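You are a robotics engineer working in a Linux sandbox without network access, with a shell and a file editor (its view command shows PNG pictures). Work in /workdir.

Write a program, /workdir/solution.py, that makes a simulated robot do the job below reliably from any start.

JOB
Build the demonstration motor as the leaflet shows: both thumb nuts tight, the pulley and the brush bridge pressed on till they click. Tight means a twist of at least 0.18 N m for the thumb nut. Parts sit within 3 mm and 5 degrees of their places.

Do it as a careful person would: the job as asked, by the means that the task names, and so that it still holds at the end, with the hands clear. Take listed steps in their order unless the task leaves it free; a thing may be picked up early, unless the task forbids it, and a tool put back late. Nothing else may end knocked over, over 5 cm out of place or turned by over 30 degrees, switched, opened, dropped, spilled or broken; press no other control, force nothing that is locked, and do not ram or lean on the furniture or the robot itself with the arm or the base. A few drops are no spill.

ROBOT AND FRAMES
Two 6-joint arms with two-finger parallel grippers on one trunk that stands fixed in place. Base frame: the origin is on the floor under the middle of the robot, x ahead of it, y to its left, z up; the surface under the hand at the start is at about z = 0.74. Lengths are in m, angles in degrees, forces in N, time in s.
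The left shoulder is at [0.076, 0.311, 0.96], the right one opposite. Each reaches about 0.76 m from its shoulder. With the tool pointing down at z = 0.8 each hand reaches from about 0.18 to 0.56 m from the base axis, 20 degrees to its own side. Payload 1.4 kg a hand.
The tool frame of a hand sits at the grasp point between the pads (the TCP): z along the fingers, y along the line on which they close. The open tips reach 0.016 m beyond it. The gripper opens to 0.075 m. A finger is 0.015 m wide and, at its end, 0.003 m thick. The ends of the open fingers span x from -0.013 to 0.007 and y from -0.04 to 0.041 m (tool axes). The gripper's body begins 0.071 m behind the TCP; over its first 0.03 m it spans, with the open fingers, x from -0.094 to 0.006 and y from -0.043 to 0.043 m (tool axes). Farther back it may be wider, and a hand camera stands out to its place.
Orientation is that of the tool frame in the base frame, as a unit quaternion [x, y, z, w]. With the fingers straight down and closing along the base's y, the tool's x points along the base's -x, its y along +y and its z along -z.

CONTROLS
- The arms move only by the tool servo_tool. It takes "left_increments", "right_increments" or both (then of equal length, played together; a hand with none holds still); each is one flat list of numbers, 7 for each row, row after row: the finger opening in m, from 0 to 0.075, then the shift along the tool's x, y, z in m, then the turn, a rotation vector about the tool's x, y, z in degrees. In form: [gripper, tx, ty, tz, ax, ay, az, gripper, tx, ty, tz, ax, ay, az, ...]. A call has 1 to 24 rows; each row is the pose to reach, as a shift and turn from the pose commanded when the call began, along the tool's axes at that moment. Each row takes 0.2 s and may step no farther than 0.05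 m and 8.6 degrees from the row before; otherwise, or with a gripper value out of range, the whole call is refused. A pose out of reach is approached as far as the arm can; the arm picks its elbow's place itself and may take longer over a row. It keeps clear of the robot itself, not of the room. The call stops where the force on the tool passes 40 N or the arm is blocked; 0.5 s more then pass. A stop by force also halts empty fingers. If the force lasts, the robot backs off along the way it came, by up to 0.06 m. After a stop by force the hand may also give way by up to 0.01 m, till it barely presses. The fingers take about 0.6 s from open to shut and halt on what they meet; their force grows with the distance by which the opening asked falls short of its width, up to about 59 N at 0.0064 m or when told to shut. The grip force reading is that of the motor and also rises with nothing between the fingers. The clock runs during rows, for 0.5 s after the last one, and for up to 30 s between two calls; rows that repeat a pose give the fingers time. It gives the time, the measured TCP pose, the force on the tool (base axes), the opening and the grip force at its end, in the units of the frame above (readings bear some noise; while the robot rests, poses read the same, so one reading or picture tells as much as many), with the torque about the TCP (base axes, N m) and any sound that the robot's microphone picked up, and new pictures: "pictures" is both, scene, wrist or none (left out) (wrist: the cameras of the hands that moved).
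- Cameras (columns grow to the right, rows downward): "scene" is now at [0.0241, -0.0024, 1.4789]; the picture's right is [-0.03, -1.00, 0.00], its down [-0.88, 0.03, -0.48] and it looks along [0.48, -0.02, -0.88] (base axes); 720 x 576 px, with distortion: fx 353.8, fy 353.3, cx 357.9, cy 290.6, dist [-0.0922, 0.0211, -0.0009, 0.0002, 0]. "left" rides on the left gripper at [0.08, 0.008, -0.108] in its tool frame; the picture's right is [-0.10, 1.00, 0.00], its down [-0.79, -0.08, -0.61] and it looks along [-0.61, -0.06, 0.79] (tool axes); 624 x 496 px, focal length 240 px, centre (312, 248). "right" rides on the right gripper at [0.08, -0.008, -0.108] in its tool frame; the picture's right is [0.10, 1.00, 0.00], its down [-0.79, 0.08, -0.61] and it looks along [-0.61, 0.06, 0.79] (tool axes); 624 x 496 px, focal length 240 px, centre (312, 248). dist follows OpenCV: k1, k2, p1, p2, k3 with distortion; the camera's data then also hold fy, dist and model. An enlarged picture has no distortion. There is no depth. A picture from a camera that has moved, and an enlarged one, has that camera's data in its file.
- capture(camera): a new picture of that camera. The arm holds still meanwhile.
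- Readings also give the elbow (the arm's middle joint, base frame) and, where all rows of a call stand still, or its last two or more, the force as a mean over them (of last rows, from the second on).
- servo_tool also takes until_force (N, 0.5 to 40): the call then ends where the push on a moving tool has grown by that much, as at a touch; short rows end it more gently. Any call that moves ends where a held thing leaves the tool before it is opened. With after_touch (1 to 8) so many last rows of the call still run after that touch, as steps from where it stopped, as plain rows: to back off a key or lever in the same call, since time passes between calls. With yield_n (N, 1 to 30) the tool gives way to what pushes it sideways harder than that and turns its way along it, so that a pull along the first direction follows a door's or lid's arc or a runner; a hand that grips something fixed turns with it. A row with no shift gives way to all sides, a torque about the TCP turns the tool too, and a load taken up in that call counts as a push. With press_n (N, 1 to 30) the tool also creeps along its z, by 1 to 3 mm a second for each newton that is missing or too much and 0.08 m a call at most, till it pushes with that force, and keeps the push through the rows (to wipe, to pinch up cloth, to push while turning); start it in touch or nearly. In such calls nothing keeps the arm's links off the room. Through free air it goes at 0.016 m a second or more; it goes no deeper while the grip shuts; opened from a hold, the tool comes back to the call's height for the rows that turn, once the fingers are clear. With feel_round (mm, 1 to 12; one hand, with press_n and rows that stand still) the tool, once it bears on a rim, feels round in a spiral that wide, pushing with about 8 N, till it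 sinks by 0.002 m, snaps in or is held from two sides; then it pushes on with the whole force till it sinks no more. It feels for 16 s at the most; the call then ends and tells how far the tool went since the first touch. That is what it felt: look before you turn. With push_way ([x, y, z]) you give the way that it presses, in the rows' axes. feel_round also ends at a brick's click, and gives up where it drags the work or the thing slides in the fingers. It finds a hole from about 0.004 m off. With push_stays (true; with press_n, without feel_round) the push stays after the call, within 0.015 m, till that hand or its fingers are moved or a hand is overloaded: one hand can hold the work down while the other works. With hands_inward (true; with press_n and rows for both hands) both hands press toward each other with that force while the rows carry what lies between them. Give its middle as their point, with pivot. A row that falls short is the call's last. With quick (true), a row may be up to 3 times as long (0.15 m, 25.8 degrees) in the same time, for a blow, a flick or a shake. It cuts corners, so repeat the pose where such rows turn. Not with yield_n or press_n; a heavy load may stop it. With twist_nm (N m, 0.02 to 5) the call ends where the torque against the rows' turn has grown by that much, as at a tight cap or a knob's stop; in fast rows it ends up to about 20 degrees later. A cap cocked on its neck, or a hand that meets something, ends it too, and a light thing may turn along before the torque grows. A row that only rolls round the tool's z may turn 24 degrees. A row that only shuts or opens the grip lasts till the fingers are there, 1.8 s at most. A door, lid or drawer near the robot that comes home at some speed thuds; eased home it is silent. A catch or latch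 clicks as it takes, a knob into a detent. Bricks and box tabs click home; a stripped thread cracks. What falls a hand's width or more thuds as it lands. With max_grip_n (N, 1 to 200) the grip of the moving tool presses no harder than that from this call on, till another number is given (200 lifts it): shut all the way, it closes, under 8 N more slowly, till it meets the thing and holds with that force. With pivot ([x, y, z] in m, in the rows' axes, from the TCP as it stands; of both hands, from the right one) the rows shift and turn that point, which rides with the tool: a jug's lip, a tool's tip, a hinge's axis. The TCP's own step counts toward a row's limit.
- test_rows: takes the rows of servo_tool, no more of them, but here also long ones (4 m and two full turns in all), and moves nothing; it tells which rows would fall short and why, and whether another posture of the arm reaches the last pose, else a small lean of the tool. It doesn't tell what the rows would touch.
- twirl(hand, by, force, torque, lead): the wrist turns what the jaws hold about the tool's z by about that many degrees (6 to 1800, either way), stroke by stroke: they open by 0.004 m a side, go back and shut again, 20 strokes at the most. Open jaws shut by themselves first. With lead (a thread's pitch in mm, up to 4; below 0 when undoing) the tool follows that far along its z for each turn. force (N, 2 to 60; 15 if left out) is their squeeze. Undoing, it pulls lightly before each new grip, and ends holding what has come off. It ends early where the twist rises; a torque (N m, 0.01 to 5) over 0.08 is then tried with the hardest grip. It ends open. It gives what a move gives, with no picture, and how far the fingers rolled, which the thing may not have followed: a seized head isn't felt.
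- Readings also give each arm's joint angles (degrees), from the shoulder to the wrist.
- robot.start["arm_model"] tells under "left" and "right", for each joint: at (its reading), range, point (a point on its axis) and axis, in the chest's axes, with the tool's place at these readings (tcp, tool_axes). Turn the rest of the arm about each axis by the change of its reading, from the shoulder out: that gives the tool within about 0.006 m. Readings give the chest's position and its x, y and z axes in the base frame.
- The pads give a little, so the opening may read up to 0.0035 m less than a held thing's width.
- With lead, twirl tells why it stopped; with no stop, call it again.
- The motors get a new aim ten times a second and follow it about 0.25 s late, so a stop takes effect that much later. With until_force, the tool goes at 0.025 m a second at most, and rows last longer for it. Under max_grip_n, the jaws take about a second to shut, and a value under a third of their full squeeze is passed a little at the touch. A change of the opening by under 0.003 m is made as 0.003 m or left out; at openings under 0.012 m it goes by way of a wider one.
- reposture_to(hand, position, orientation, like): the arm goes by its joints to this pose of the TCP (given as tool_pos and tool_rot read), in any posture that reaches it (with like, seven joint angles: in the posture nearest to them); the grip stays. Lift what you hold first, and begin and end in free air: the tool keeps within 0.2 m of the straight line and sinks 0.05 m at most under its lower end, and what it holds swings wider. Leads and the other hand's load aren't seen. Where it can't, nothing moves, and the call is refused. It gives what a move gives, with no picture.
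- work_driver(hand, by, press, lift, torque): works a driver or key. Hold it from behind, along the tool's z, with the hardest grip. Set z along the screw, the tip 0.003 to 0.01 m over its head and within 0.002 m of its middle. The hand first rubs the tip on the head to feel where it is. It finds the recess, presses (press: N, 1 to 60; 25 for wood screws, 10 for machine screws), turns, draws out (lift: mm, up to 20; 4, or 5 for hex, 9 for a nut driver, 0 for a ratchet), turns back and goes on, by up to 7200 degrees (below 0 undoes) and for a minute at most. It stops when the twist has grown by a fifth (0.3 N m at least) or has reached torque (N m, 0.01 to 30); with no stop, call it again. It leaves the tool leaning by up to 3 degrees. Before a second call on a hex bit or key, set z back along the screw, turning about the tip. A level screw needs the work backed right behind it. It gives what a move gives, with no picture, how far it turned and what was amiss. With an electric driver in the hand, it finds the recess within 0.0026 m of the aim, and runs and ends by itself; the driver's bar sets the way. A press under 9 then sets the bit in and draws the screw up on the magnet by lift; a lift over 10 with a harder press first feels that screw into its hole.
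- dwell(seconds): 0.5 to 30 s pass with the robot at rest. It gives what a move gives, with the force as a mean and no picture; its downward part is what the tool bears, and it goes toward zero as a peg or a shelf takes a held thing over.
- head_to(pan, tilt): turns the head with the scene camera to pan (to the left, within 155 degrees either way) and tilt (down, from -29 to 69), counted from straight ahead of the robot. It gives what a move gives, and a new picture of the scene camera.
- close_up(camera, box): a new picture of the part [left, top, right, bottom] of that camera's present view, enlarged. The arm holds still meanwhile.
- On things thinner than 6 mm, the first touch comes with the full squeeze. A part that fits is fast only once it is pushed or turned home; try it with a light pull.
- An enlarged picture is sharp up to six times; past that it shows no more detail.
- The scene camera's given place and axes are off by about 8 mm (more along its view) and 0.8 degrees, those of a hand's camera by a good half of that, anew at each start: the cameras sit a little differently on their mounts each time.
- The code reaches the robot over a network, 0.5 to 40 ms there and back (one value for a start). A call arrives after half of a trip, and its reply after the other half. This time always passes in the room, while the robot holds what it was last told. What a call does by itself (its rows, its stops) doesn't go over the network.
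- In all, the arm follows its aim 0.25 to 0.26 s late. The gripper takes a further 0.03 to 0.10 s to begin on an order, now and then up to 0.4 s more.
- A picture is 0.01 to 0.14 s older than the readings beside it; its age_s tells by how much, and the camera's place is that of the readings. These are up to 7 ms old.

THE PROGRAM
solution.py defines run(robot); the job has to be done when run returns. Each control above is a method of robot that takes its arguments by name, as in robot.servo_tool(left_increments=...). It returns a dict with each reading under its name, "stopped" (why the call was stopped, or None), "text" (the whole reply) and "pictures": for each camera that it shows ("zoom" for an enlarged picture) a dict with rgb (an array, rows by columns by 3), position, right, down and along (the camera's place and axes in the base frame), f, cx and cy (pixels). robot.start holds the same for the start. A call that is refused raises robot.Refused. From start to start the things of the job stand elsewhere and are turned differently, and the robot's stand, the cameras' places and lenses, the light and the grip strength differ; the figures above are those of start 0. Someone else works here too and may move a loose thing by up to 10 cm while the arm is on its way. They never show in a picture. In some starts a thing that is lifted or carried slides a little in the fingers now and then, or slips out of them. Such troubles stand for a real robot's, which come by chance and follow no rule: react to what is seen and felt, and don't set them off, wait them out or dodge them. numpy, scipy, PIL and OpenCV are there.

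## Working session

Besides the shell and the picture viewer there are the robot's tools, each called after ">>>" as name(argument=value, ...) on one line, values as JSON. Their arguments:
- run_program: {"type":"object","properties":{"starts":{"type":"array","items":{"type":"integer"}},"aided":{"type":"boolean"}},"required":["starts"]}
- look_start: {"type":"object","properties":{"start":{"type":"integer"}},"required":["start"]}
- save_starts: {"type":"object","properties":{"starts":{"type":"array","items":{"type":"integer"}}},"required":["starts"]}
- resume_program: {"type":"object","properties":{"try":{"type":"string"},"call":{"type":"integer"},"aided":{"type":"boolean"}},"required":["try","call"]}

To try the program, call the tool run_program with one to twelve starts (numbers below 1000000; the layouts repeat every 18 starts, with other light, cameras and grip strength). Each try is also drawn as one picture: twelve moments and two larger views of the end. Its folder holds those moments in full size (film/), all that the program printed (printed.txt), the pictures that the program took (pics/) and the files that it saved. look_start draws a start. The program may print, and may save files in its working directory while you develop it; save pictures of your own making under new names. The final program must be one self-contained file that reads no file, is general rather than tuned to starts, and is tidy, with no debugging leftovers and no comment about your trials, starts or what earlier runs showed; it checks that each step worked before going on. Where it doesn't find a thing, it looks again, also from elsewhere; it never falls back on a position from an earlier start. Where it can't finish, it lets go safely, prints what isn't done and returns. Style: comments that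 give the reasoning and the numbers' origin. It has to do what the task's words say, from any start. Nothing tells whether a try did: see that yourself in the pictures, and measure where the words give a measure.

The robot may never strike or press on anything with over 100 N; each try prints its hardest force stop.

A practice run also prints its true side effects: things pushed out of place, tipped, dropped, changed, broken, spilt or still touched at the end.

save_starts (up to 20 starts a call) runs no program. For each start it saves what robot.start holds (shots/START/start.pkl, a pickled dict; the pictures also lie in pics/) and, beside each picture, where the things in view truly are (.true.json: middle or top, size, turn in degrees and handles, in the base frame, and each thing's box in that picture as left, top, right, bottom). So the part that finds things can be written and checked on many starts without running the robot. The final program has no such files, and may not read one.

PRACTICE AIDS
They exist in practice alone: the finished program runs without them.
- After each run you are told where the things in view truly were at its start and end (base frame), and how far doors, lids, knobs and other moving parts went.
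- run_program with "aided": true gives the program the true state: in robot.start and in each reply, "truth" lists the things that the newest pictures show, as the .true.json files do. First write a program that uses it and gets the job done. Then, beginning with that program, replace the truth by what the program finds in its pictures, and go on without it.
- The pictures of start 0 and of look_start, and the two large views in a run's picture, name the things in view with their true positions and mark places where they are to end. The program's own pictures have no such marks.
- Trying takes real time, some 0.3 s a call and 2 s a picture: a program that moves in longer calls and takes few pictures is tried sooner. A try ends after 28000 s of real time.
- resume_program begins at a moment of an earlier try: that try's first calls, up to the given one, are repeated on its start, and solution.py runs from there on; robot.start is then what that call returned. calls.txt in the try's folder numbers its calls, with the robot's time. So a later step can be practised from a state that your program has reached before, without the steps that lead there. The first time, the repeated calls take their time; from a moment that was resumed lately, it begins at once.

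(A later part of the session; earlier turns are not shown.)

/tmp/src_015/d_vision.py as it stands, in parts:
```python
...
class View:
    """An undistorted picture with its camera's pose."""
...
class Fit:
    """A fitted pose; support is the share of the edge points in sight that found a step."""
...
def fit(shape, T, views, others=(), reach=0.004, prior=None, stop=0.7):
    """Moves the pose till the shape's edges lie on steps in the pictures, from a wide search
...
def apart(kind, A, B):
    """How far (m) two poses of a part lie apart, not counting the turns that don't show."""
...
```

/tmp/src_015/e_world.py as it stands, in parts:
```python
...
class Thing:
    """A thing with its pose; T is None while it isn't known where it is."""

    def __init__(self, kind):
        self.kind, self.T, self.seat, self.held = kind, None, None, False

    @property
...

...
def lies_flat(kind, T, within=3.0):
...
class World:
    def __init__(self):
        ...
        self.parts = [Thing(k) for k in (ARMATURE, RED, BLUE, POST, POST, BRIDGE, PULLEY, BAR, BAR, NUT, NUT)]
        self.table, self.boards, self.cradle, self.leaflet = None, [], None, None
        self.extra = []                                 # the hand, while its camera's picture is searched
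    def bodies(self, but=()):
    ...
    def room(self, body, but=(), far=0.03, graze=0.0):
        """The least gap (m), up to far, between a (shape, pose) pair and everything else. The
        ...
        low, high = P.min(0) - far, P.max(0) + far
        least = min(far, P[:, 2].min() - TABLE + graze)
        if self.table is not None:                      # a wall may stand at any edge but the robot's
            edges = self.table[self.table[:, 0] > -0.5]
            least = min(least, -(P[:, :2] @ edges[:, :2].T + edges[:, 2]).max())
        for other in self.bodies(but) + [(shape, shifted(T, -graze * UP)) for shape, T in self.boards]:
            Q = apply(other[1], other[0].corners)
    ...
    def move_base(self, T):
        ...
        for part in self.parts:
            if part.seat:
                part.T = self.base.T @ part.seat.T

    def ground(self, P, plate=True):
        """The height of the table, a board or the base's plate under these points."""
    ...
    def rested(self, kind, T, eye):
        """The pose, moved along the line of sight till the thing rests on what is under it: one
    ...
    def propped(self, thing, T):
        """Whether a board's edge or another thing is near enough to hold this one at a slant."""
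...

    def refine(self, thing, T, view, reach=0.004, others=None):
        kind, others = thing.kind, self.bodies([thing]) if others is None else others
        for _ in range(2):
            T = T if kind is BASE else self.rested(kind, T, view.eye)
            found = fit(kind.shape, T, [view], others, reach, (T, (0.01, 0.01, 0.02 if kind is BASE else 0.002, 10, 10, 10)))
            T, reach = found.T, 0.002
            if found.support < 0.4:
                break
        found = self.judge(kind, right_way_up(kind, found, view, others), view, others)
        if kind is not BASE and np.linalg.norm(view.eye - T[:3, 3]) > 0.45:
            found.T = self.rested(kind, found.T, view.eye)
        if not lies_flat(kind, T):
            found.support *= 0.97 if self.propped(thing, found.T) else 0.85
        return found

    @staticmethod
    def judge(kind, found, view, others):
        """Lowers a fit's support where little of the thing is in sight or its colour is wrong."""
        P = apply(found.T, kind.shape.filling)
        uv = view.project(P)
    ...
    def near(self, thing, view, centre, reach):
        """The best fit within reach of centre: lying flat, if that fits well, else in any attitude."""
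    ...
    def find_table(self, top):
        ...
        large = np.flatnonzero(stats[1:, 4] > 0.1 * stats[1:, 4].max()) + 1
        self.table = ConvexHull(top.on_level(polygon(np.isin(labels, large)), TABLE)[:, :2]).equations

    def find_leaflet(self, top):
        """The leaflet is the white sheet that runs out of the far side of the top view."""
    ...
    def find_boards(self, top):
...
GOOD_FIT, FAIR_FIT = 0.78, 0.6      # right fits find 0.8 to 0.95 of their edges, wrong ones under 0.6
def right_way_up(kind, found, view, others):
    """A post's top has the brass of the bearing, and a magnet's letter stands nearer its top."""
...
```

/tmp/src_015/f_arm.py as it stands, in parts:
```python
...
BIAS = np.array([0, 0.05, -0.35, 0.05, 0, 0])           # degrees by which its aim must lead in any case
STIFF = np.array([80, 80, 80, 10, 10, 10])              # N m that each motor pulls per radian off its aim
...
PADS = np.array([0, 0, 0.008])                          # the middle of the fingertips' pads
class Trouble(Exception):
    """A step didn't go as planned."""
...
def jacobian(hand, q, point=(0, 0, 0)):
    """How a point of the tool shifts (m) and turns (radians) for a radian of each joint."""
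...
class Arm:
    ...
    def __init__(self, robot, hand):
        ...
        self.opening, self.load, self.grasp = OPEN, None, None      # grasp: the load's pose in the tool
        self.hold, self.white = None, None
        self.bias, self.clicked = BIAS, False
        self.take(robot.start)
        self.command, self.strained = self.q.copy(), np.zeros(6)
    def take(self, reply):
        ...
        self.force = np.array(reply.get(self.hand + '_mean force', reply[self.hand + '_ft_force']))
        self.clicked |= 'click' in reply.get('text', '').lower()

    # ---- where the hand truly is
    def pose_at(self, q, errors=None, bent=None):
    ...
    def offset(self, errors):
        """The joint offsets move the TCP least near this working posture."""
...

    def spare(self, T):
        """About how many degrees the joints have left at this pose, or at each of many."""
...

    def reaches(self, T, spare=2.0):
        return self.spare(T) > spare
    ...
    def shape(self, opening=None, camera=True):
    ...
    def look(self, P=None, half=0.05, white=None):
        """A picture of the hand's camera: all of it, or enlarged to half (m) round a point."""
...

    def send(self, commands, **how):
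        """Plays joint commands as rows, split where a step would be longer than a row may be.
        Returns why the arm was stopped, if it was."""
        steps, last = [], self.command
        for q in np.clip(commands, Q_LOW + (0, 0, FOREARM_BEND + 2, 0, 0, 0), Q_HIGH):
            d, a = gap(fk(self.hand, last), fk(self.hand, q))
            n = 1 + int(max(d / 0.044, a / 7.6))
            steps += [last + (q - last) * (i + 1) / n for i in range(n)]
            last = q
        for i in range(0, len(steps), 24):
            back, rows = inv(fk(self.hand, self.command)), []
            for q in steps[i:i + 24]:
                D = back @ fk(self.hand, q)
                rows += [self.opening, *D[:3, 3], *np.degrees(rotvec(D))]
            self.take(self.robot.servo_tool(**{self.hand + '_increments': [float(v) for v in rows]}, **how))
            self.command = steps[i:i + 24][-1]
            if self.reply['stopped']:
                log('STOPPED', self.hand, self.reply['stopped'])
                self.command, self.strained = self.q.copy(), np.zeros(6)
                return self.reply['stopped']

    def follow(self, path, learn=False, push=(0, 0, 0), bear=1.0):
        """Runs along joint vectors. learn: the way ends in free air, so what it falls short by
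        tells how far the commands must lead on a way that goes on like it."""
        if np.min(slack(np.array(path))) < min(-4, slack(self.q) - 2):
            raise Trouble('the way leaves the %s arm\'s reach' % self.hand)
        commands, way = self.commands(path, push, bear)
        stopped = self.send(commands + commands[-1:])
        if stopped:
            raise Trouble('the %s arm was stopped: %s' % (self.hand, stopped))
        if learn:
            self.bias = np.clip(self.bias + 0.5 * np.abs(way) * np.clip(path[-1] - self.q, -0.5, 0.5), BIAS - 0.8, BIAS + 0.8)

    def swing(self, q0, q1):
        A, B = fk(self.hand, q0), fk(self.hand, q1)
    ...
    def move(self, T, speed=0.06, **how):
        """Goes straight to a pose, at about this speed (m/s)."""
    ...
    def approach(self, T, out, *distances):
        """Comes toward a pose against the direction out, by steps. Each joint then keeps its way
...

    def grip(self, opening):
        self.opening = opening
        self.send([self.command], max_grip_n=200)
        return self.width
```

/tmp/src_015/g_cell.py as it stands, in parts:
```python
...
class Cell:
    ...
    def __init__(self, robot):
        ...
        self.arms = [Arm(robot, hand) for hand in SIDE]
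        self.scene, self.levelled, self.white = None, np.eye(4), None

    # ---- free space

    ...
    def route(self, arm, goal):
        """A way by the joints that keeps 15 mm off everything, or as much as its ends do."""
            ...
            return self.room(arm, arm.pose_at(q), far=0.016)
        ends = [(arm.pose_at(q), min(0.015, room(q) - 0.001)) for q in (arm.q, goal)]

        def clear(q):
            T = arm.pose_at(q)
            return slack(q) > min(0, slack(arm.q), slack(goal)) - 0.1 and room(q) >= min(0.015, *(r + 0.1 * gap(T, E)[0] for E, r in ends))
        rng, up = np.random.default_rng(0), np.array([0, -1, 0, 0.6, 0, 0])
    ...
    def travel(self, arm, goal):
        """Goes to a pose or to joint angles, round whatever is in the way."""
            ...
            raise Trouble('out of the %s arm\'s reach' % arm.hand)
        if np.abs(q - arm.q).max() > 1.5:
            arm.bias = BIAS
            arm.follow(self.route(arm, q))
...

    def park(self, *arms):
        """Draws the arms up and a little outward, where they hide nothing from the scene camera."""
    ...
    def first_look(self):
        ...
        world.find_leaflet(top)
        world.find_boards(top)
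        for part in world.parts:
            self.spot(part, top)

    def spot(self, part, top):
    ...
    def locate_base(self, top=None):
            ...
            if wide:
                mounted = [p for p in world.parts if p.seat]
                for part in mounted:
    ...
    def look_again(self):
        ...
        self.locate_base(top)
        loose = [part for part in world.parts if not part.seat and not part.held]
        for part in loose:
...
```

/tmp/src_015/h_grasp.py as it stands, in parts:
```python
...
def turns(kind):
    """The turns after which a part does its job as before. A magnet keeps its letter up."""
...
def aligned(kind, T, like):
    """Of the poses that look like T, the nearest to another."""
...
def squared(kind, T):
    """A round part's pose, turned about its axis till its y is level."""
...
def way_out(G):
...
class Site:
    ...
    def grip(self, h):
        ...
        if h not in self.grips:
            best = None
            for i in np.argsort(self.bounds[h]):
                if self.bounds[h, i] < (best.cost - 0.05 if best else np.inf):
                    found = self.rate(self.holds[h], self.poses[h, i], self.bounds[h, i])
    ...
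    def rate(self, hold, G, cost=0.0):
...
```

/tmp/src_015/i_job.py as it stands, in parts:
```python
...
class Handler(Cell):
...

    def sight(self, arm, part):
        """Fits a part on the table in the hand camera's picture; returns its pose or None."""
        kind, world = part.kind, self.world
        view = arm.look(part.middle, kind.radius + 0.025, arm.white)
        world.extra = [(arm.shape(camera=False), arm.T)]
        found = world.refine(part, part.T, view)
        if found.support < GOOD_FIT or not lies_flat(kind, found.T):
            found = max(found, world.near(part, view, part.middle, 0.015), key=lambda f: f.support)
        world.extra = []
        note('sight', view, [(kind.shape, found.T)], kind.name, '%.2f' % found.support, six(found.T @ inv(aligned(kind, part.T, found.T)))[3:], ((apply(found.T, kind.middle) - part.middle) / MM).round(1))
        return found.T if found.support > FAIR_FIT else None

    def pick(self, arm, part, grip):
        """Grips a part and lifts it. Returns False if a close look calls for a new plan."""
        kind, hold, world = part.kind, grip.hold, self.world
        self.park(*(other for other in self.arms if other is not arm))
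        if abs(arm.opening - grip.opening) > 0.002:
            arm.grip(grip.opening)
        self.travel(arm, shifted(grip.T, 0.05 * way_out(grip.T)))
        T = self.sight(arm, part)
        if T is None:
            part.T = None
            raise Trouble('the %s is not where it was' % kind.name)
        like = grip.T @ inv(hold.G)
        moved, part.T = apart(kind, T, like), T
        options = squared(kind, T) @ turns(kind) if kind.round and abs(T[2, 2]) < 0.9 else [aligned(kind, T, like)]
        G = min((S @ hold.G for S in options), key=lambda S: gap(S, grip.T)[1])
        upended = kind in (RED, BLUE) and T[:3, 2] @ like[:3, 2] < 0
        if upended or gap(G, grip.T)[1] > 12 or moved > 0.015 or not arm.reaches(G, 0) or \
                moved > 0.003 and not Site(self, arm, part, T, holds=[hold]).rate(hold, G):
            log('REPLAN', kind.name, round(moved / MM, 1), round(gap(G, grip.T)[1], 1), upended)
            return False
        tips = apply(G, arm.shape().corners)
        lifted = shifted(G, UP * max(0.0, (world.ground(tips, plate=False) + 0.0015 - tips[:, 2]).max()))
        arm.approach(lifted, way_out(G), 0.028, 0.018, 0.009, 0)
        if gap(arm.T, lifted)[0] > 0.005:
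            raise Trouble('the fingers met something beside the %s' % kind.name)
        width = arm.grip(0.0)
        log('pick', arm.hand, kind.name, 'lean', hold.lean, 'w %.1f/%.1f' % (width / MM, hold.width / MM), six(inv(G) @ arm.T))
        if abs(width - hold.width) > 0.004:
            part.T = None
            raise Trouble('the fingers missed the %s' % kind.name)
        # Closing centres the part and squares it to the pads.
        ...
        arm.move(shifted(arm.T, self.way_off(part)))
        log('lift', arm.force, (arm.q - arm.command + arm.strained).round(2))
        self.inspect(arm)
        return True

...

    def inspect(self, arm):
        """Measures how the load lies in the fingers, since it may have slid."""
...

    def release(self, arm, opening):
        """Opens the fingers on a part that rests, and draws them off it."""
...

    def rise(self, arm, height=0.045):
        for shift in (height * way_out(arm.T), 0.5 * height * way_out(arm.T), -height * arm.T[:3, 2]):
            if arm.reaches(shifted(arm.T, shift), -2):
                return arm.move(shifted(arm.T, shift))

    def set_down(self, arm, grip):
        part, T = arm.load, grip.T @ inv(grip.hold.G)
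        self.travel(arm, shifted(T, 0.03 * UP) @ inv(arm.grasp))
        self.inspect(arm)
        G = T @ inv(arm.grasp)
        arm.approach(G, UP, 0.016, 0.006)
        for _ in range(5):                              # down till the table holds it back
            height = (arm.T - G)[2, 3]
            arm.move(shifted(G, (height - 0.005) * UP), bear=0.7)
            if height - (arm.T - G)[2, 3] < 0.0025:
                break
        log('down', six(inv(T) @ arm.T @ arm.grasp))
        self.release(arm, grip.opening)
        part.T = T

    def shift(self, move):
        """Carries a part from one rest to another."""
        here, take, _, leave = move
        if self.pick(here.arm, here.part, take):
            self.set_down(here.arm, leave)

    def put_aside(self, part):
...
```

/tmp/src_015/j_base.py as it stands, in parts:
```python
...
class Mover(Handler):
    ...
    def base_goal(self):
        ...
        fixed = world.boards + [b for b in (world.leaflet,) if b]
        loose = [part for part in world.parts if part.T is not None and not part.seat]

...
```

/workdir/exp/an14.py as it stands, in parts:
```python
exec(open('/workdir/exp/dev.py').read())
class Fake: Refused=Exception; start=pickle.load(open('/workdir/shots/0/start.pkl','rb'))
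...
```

```bash
cd /workdir; cat > /tmp/e1.py <<'E'
import sys; sys.path.insert(0,'/workdir/exp')
from ed import *
# ---- arm
sub('f_arm.py',"""        self.hold, self.white = None, None
        self.bias, self.clicked = BIAS, False
""","""        self.hold, self.white, self.walls = None, None, []
        self.bias, self.clicked = BIAS, False
""")
sub('f_arm.py',"""        self.clicked |= 'click' in reply.get('text', '').lower()
""","""        self.torque = np.array(reply[self.hand + '_torque'])
        self.clicked |= any('heard' in line and ('snap' in line or 'click' in line) for line in reply.get('text', '').splitlines())

    def lose_load(self):
        self.load.T, self.load.held, self.load = None, False, None
""")
between('f_arm.py',"    def spare(self, T):","    def reaches",'''    def leeway(self, T, q):
        """The degrees left to the joints' limits. Every 2 mm that the arm keeps from the robot's
        stand and the walls, beyond the first 12, count as one."""
        return np.minimum(slack(q), 500 * (berth(self.hand, T, q, self.walls) - 0.012))

    def spare(self, T):
        """The leeway at this pose, or at each of many."""
        return self.leeway(T, ik(self.hand, shifted(T, -self.offset(self.errors))) - self.errors[:6])

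''')
between('f_arm.py',"    def send(self, commands","    def follow",'''    def send(self, commands, **how):
        """Plays joint commands as rows, split where a step would be longer than a row may be.
        Returns why the arm was stopped, if it was."""
        steps, last, longer = [], self.command, 3 if how.get('quick') else 1
        for q in np.clip(commands, Q_LOW + (0, 0, FOREARM_BEND + 2, 0, 0, 0), Q_HIGH):
            d, a = gap(fk(self.hand, last), fk(self.hand, q))
            n = 1 + int(max(d / 0.044, a / 7.6) / longer)
            steps += [last + (q - last) * (i + 1) / n for i in range(n)]
            last = q
        for i in range(0, len(steps), 24):
            back, rows = inv(fk(self.hand, self.command)), []
            for q in steps[i:i + 24]:
                D = back @ fk(self.hand, q)
                rows += [self.opening, *D[:3, 3], *np.degrees(rotvec(D))]
            self.take(self.robot.servo_tool(**{self.hand + '_increments': [float(v) for v in rows]}, **how))
            self.command, stopped = steps[i:i + 24][-1], self.reply['stopped']
            if stopped:
                log('STOPPED', self.hand, stopped)
                self.command, self.strained = self.q.copy(), np.zeros(6)
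                if self.load and 'left the tool' in stopped:
                    self.lose_load()
                return stopped
        self.check_command()

    def check_command(self):
        """Rows count from the robot's own aim, which it changes where it comes close to itself. The
        force reading is the motors' pull toward that aim, and so tells where it lies."""
        aim = self.q + BIAS - np.degrees(np.r_[self.force, self.torque] @ jacobian(self.hand, self.q) / STIFF)
        log('sync', self.hand[0], (self.command - aim).round(2), (self.command - self.q).round(1))
        if np.any(np.abs(self.command - aim) > (1, 1, 1, 2, 2, 2) + 0.15 * np.abs(aim - self.q)):
            log('RESYNC', self.hand, (self.command - aim).round(1), self.force)
            self.command = aim

''')
sub('f_arm.py',"""    def grip(self, opening):
        self.opening = opening
        self.send([self.command], max_grip_n=200)
""","""    def grip(self, opening, force=200):
        self.opening = opening
        self.send([self.command], max_grip_n=force)
""")
# ---- cell
sub('g_cell.py',"""        ends = [(arm.pose_at(q), min(0.015, room(q) - 0.001)) for q in (arm.q, goal)]
""","""        ends = [(arm.pose_at(q), min(0.015, room(q) - 0.001)) for q in (arm.q, goal)]
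        least = min(0, *(arm.leeway(arm.pose_at(q), q) for q in (arm.q, goal))) - 0.5
""")
sub('g_cell.py',"return slack(q) > min(0, slack(arm.q), slack(goal)) - 0.1 and room(q)","return arm.leeway(T, q) > least and room(q)")
between('g_cell.py',"        if np.abs(q - arm.q).max() > 1.5:\n            arm.bias","    def park",'''        for within in (1.5, 2.5):
            if np.abs(q - arm.q).max() > within:
                arm.bias = BIAS
                arm.follow(self.route(arm, q))

''')
sub('g_cell.py',"""        world.find_boards(top)
""","""        world.find_boards(top)
        for arm in self.arms:
            arm.walls = world.walls
""")
sub('g_cell.py',"        self.scene, self.levelled, self.white = None, np.eye(4), None\n","""        self.scene, self.levelled, self.white = None, np.eye(4), None
        self.trying, self.shunned = None, []            # the grip in use, and those that brought trouble
""")
sub('g_cell.py',"mounted = [p for p in world.parts if p.seat]","mounted = [p for p in world.parts if p.on_base is not None]")
sub('g_cell.py',"if not part.seat and not part.held]","if part.on_base is None and not part.held]")
# ---- world
sub('e_world.py','''    """A thing with its pose; T is None while it isn't known where it is."""

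    def __init__(self, kind):
        self.kind, self.T, self.seat, self.held = kind, None, None, False
''','''    """A thing with its pose; T is None while it isn't known where it is. on_base: its pose in the
    base's frame, if it is on there. seat: the place that it has been put in."""

    def __init__(self, kind):
        self.kind, self.T, self.on_base, self.seat = kind, None, None, None
        self.held = self.fastened = False
''')
sub('e_world.py',"self.table, self.boards, self.cradle, self.leaflet = None, [], None, None","self.table, self.walls, self.boards, self.cradle, self.leaflet = None, [], [], None, None")
sub('e_world.py',"""        least = min(far, P[:, 2].min() - TABLE + graze)
        if self.table is not None:                      # a wall may stand at any edge but the robot's
            edges = self.table[self.table[:, 0] > -0.5]
            least = min(least, -(P[:, :2] @ edges[:, :2].T + edges[:, 2]).max())
""","""        least = min(far, P[:, 2].min() - TABLE + graze, *(-(P[:, :2] @ wall[:2] + wall[2]).max() for wall in self.walls))
""")
sub('e_world.py',"""TABLE)[:, :2]).equations
""","""TABLE)[:, :2]).equations
        self.walls = self.table[self.table[:, 0] > -0.5]    # one may stand at any edge but the robot's
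""")
sub('e_world.py',"""            if part.seat:
                part.T = self.base.T @ part.seat.T
""","""            if part.on_base is not None:
                part.T = self.base.T @ part.on_base
""")
between('e_world.py',"    def refine(self","    @staticmethod",'''    def refine(self, thing, T, view, reach=0.004, others=None):
        """Fits a thing that rests on the table. Only a hand's camera is near enough to tell its height."""
        kind, others = thing.kind, self.bodies([thing]) if others is None else others
        close = np.linalg.norm(view.eye - T[:3, 3]) < 0.45
        for again in (False, True):
            if kind is not BASE and not (close and again):
                T = self.rested(kind, T, view.eye)
            found = fit(kind.shape, T, [view], others, reach, (T, (0.01, 0.01, 0.02 if kind is BASE else 0.005 if close else 0.002, 10, 10, 10)))
            T, reach = found.T, 0.002
            if found.support < 0.4 - 0.15 * close:
                break
        found = self.judge(kind, right_way_up(kind, found, view, others), view, others)
        if kind is not BASE and not close:
            found.T = self.rested(kind, found.T, view.eye)
        if not lies_flat(kind, T):
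            found.support *= 0.97 if self.propped(thing, self.rested(kind, found.T, view.eye)) else 0.85
        return found

''')
# ---- grasp
sub('h_grasp.py',"""        best = None
        for play in""","""        best = None
        cost += 1.2 * sum(d < 0.03 and a < 25 for d, a in (gap(G, T) for T in self.cell.shunned))
        for play in""")
# ---- handler
between('i_job.py',"    def sight(self","        tips = apply(G",'''    def sight(self, arm, part):
        """Fits a part in the hand camera's picture. Returns its pose, or None, and how much lower the
        table seems to this arm: at full stretch the hand is up to a centimetre higher than reckoned."""
        kind, world = part.kind, self.world
        picture, hand = arm.look(part.middle, kind.radius + 0.025).picture, arm.shape(camera=False)
        found, drop = Fit(None, -1), 0.0
        for wide, higher in itertools.product((False, True), (0.002, 0.009)):
            if found.support < (0.87 if higher < 0.005 and not lies_flat(kind, part.T if found.T is None else found.T) else GOOD_FIT):
                view = View(picture, shifted(arm.T, higher * UP) @ arm.mount, arm.white)
                world.extra = [(hand, shifted(arm.T, higher * UP))]
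                if part.on_base is not None:
                    new = fit(kind.shape, part.T, [view], world.bodies([part]), 0.008 if wide else 0.004)
                else:
                    new = world.near(part, view, part.middle, 0.015) if wide else world.refine(part, part.T, view)
                if new.support > found.support:
                    found, drop, best = new, higher, view
        world.extra = []
        note('sight', best, [(kind.shape, found.T)], kind.name, '%.2f' % found.support, drop, six(found.T @ inv(aligned(kind, part.T, found.T)))[3:], ((apply(found.T, kind.middle) - part.middle) / MM).round(1))
        if found.support < FAIR_FIT:
            return None, drop
        sunk = 0.0 if part.on_base is not None else np.clip(world.rested(kind, found.T, found.T[:3, 3] + 9 * UP)[2, 3] - found.T[2, 3], -0.005, 0.008)
        return shifted(found.T, sunk * UP), drop + sunk

    def pick(self, arm, part, grip):
        """Grips a part and lifts it. Returns False if a close look calls for a new plan."""
        kind, hold, world, self.trying = part.kind, grip.hold, self.world, grip.T
        self.park(*(other for other in self.arms if other is not arm))
        if abs(arm.opening - grip.opening) > 0.002:
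            arm.grip(grip.opening)
        self.travel(arm, shifted(grip.T, 0.05 * way_out(grip.T)))
        T, drop = self.sight(arm, part)
        if T is None:
            part.T = part.on_base = None
            raise Trouble('the %s is not where it was' % kind.name)
        like = grip.T @ inv(hold.G)
        moved, part.T = apart(kind, T, like), T
        options = squared(kind, T) @ turns(kind) if kind.round and abs(T[2, 2]) < 0.9 else [aligned(kind, T, like)]
        G = min((S @ hold.G for S in options), key=lambda S: gap(S, grip.T)[1])
        upended = kind in (RED, BLUE) and T[:3, 2] @ like[:3, 2] < 0
        if upended or gap(G, grip.T)[1] > 12 or moved > 0.018 or not arm.reaches(G, -2) or \\
                moved > 0.01 and not Site(self, arm, part, T, holds=[hold]).rate(hold, G):
            log('REPLAN', kind.name, round(moved / MM, 1), round(gap(G, grip.T)[1], 1), upended)
            return False
''')
between('i_job.py',"        tips = apply(G","        width = arm.grip(0.0)",'''        tips = apply(G, arm.shape().corners)
        lift = max(0.0, (world.ground(tips, plate=False) + 0.0015 - tips[:, 2]).max())
        G, aim = shifted(G, -drop * UP), shifted(G, (lift - drop) * UP)
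        arm.approach(aim, way_out(G), 0.028, 0.018, 0.009, 0)
        if 0.002 < gap(arm.T, aim)[0] and (arm.T - aim)[2, 3] > 0.0015:
            arm.move(shifted(aim, -0.0005 * UP))
        if gap(arm.T, aim)[0] > 0.005:
            raise Trouble('the fingers met something beside the %s' % kind.name)
''')
sub('i_job.py',"""        if abs(width - hold.width) > 0.004:
            part.T = None
""","""        part.on_base = None
        if abs(width - hold.width) > 0.004:
            part.T = None
""")
sub('i_job.py',"'w %.1f/%.1f' % (width / MM, hold.width / MM), six(inv(G) @ arm.T))","'w %.1f/%.1f' % (width / MM, hold.width / MM), six(inv(G) @ arm.T), 'drop %.1f' % (drop / MM), arm.force)")
sub('i_job.py',"""        log('lift', arm.force, (arm.q - arm.command + arm.strained).round(2))
        self.inspect(arm)
""","""        self.inspect(arm, 0.003)
""")
between('i_job.py',"    def inspect(self","    def release",'''    def inspect(self, arm, spread=0.001):
        """Measures how the load lies in the fingers: within about spread (m) of how it was taken to
        lie, unless the picture clearly says that it has slid or pivoted."""
        kind = arm.load.kind
        if arm.width < arm.hold.width - 0.006:
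            arm.lose_load()
            raise Trouble('the %s slipped out of the fingers' % kind.name)
        picture = arm.look(apply(arm.T @ arm.grasp, kind.middle), kind.radius + 0.012).picture
        view = View(picture, arm.mount, arm.white)
        others = [(arm.shape(camera=False), np.eye(4))] + [(shape, inv(arm.T) @ T) for shape, T in self.world.bodies()]

        def tried(guess, reach, spread):
            return fit(kind.shape, guess, [view], others, reach, (guess, (spread, 0.0005, spread, 1.5, 2000 * spread, 1.5)))
        found = tried(arm.grasp, 0.003, spread)
        enough = found.support + 0.08
        for slid, pivoted in itertools.product((0, 0.005, 0.01), (0, 10, -10, 22, -22)):
            if found.support < 0.76:
                new = tried(pose(PADS - slid * arm.T[2, :3] * (1, 0, 1)) @ rot('y', pivoted) @ pose(-PADS) @ arm.grasp, 0.005, 0.003)
                found = new if new.support > max(enough, found.support) else found
        note('held', view, [(kind.shape, found.T)] + others, kind.name, '%.2f' % found.support, found.count, six(pose(apply(found.T, kind.middle) - apply(arm.grasp, kind.middle), (found.T @ inv(arm.grasp))[:3, :3])))
        if found.support > 0.5:
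            arm.grasp = found.T
        elif found.count > 0.1 * len(kind.shape.P):
            raise Trouble('the %s doesn\\'t lie in the fingers as it should' % kind.name)

''')
between('i_job.py',"    def rise(self","    def shift(self",'''    def rise(self, arm, height=0.045):
        start = arm.T
        for shift in (height * way_out(start), 0.5 * height * way_out(start), -height * start[:3, 2]):
            if arm.reaches(shifted(start, shift), min(-2, arm.spare(start) - 1)):
                arm.move(shifted(start, shift))
                if gap(arm.T, start)[0] < 0.5 * np.linalg.norm(shift):
                    raise Trouble('the %s hand doesn\\'t come free' % arm.hand)
                return

    def set_down(self, arm, grip):
        part, T, self.trying = arm.load, grip.T @ inv(grip.hold.G), grip.T
        self.travel(arm, shifted(T, 0.03 * UP) @ inv(arm.grasp))
        self.inspect(arm)
        G, stalled = T @ inv(arm.grasp), 0
        arm.approach(G, UP, 0.016, 0.006)
        for _ in range(9):                              # down till the table holds it back, also against 4 N
            height = (arm.T - G)[2, 3]
            arm.move(shifted(G, (height - 0.005) * UP), push=-2 * stalled * UP, bear=0.7)
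            stalled = stalled + 1 if height - (arm.T - G)[2, 3] < 0.0025 else 0
            if stalled == 2:
                break
        log('down', six(pose(-T[:3, 3]) @ arm.T @ arm.grasp @ inv(T) @ pose(T[:3, 3])), arm.force)
        self.release(arm, grip.opening)
        part.T = T

''')
sub('j_base.py',"if part.T is not None and not part.seat]","if part.T is not None and part.on_base is None]")
E
python3 /tmp/e1.py; grep -n 'seat\b' src/[a-j]*.py | grep -v 'def \|Seat' | head -20
```

```text
src/e_world.py:7:    base's frame, if it is on there. seat: the place that it has been put in."""
src/e_world.py:10:        self.kind, self.T, self.on_base, self.seat = kind, None, None, None
src/i_job.py:73:        site = Site(self, arm, part, base @ seat.T, base[:3, :3] @ seat.out * seat.clear, 1.5 if part.kind is PULLEY else 6)
src/i_job.py:82:        """The cheapest chain of moves that brings a part to its seat or, with none, out of the way."""
src/i_job.py:84:        for arms, counts in ((self.arms, (0, 0)), ([arm], (2,)), (self.arms, (4, 4)))[0 if seat else 1:3 if regrips else 1]:
src/i_job.py:86:            sites = [[Site(self, a, part, T) for T in [part.T] + [T for T, _ in rests]] + ([self.seat_site(a, part, seat)] if seat else [])
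src/i_job.py:88:            ends = [np.inf] * (len(rests) + 1) + [0] if seat else [np.inf] + [2.5 * rank for _, rank in rests]
src/i_job.py:165:        for seat in SEATS:
src/i_job.py:166:            off = apply(inv(base), part.middle) - apply(seat.T, seat.kind.middle)
src/i_job.py:167:            along = off @ seat.out
src/i_job.py:168:            if seat.kind is part.kind and np.linalg.norm(off - along * seat.out) < 0.006 and -0.005 < along < seat.entry + 0.003:
src/i_job.py:169:                return base[:3, :3] @ seat.out * (seat.clear - along)
```

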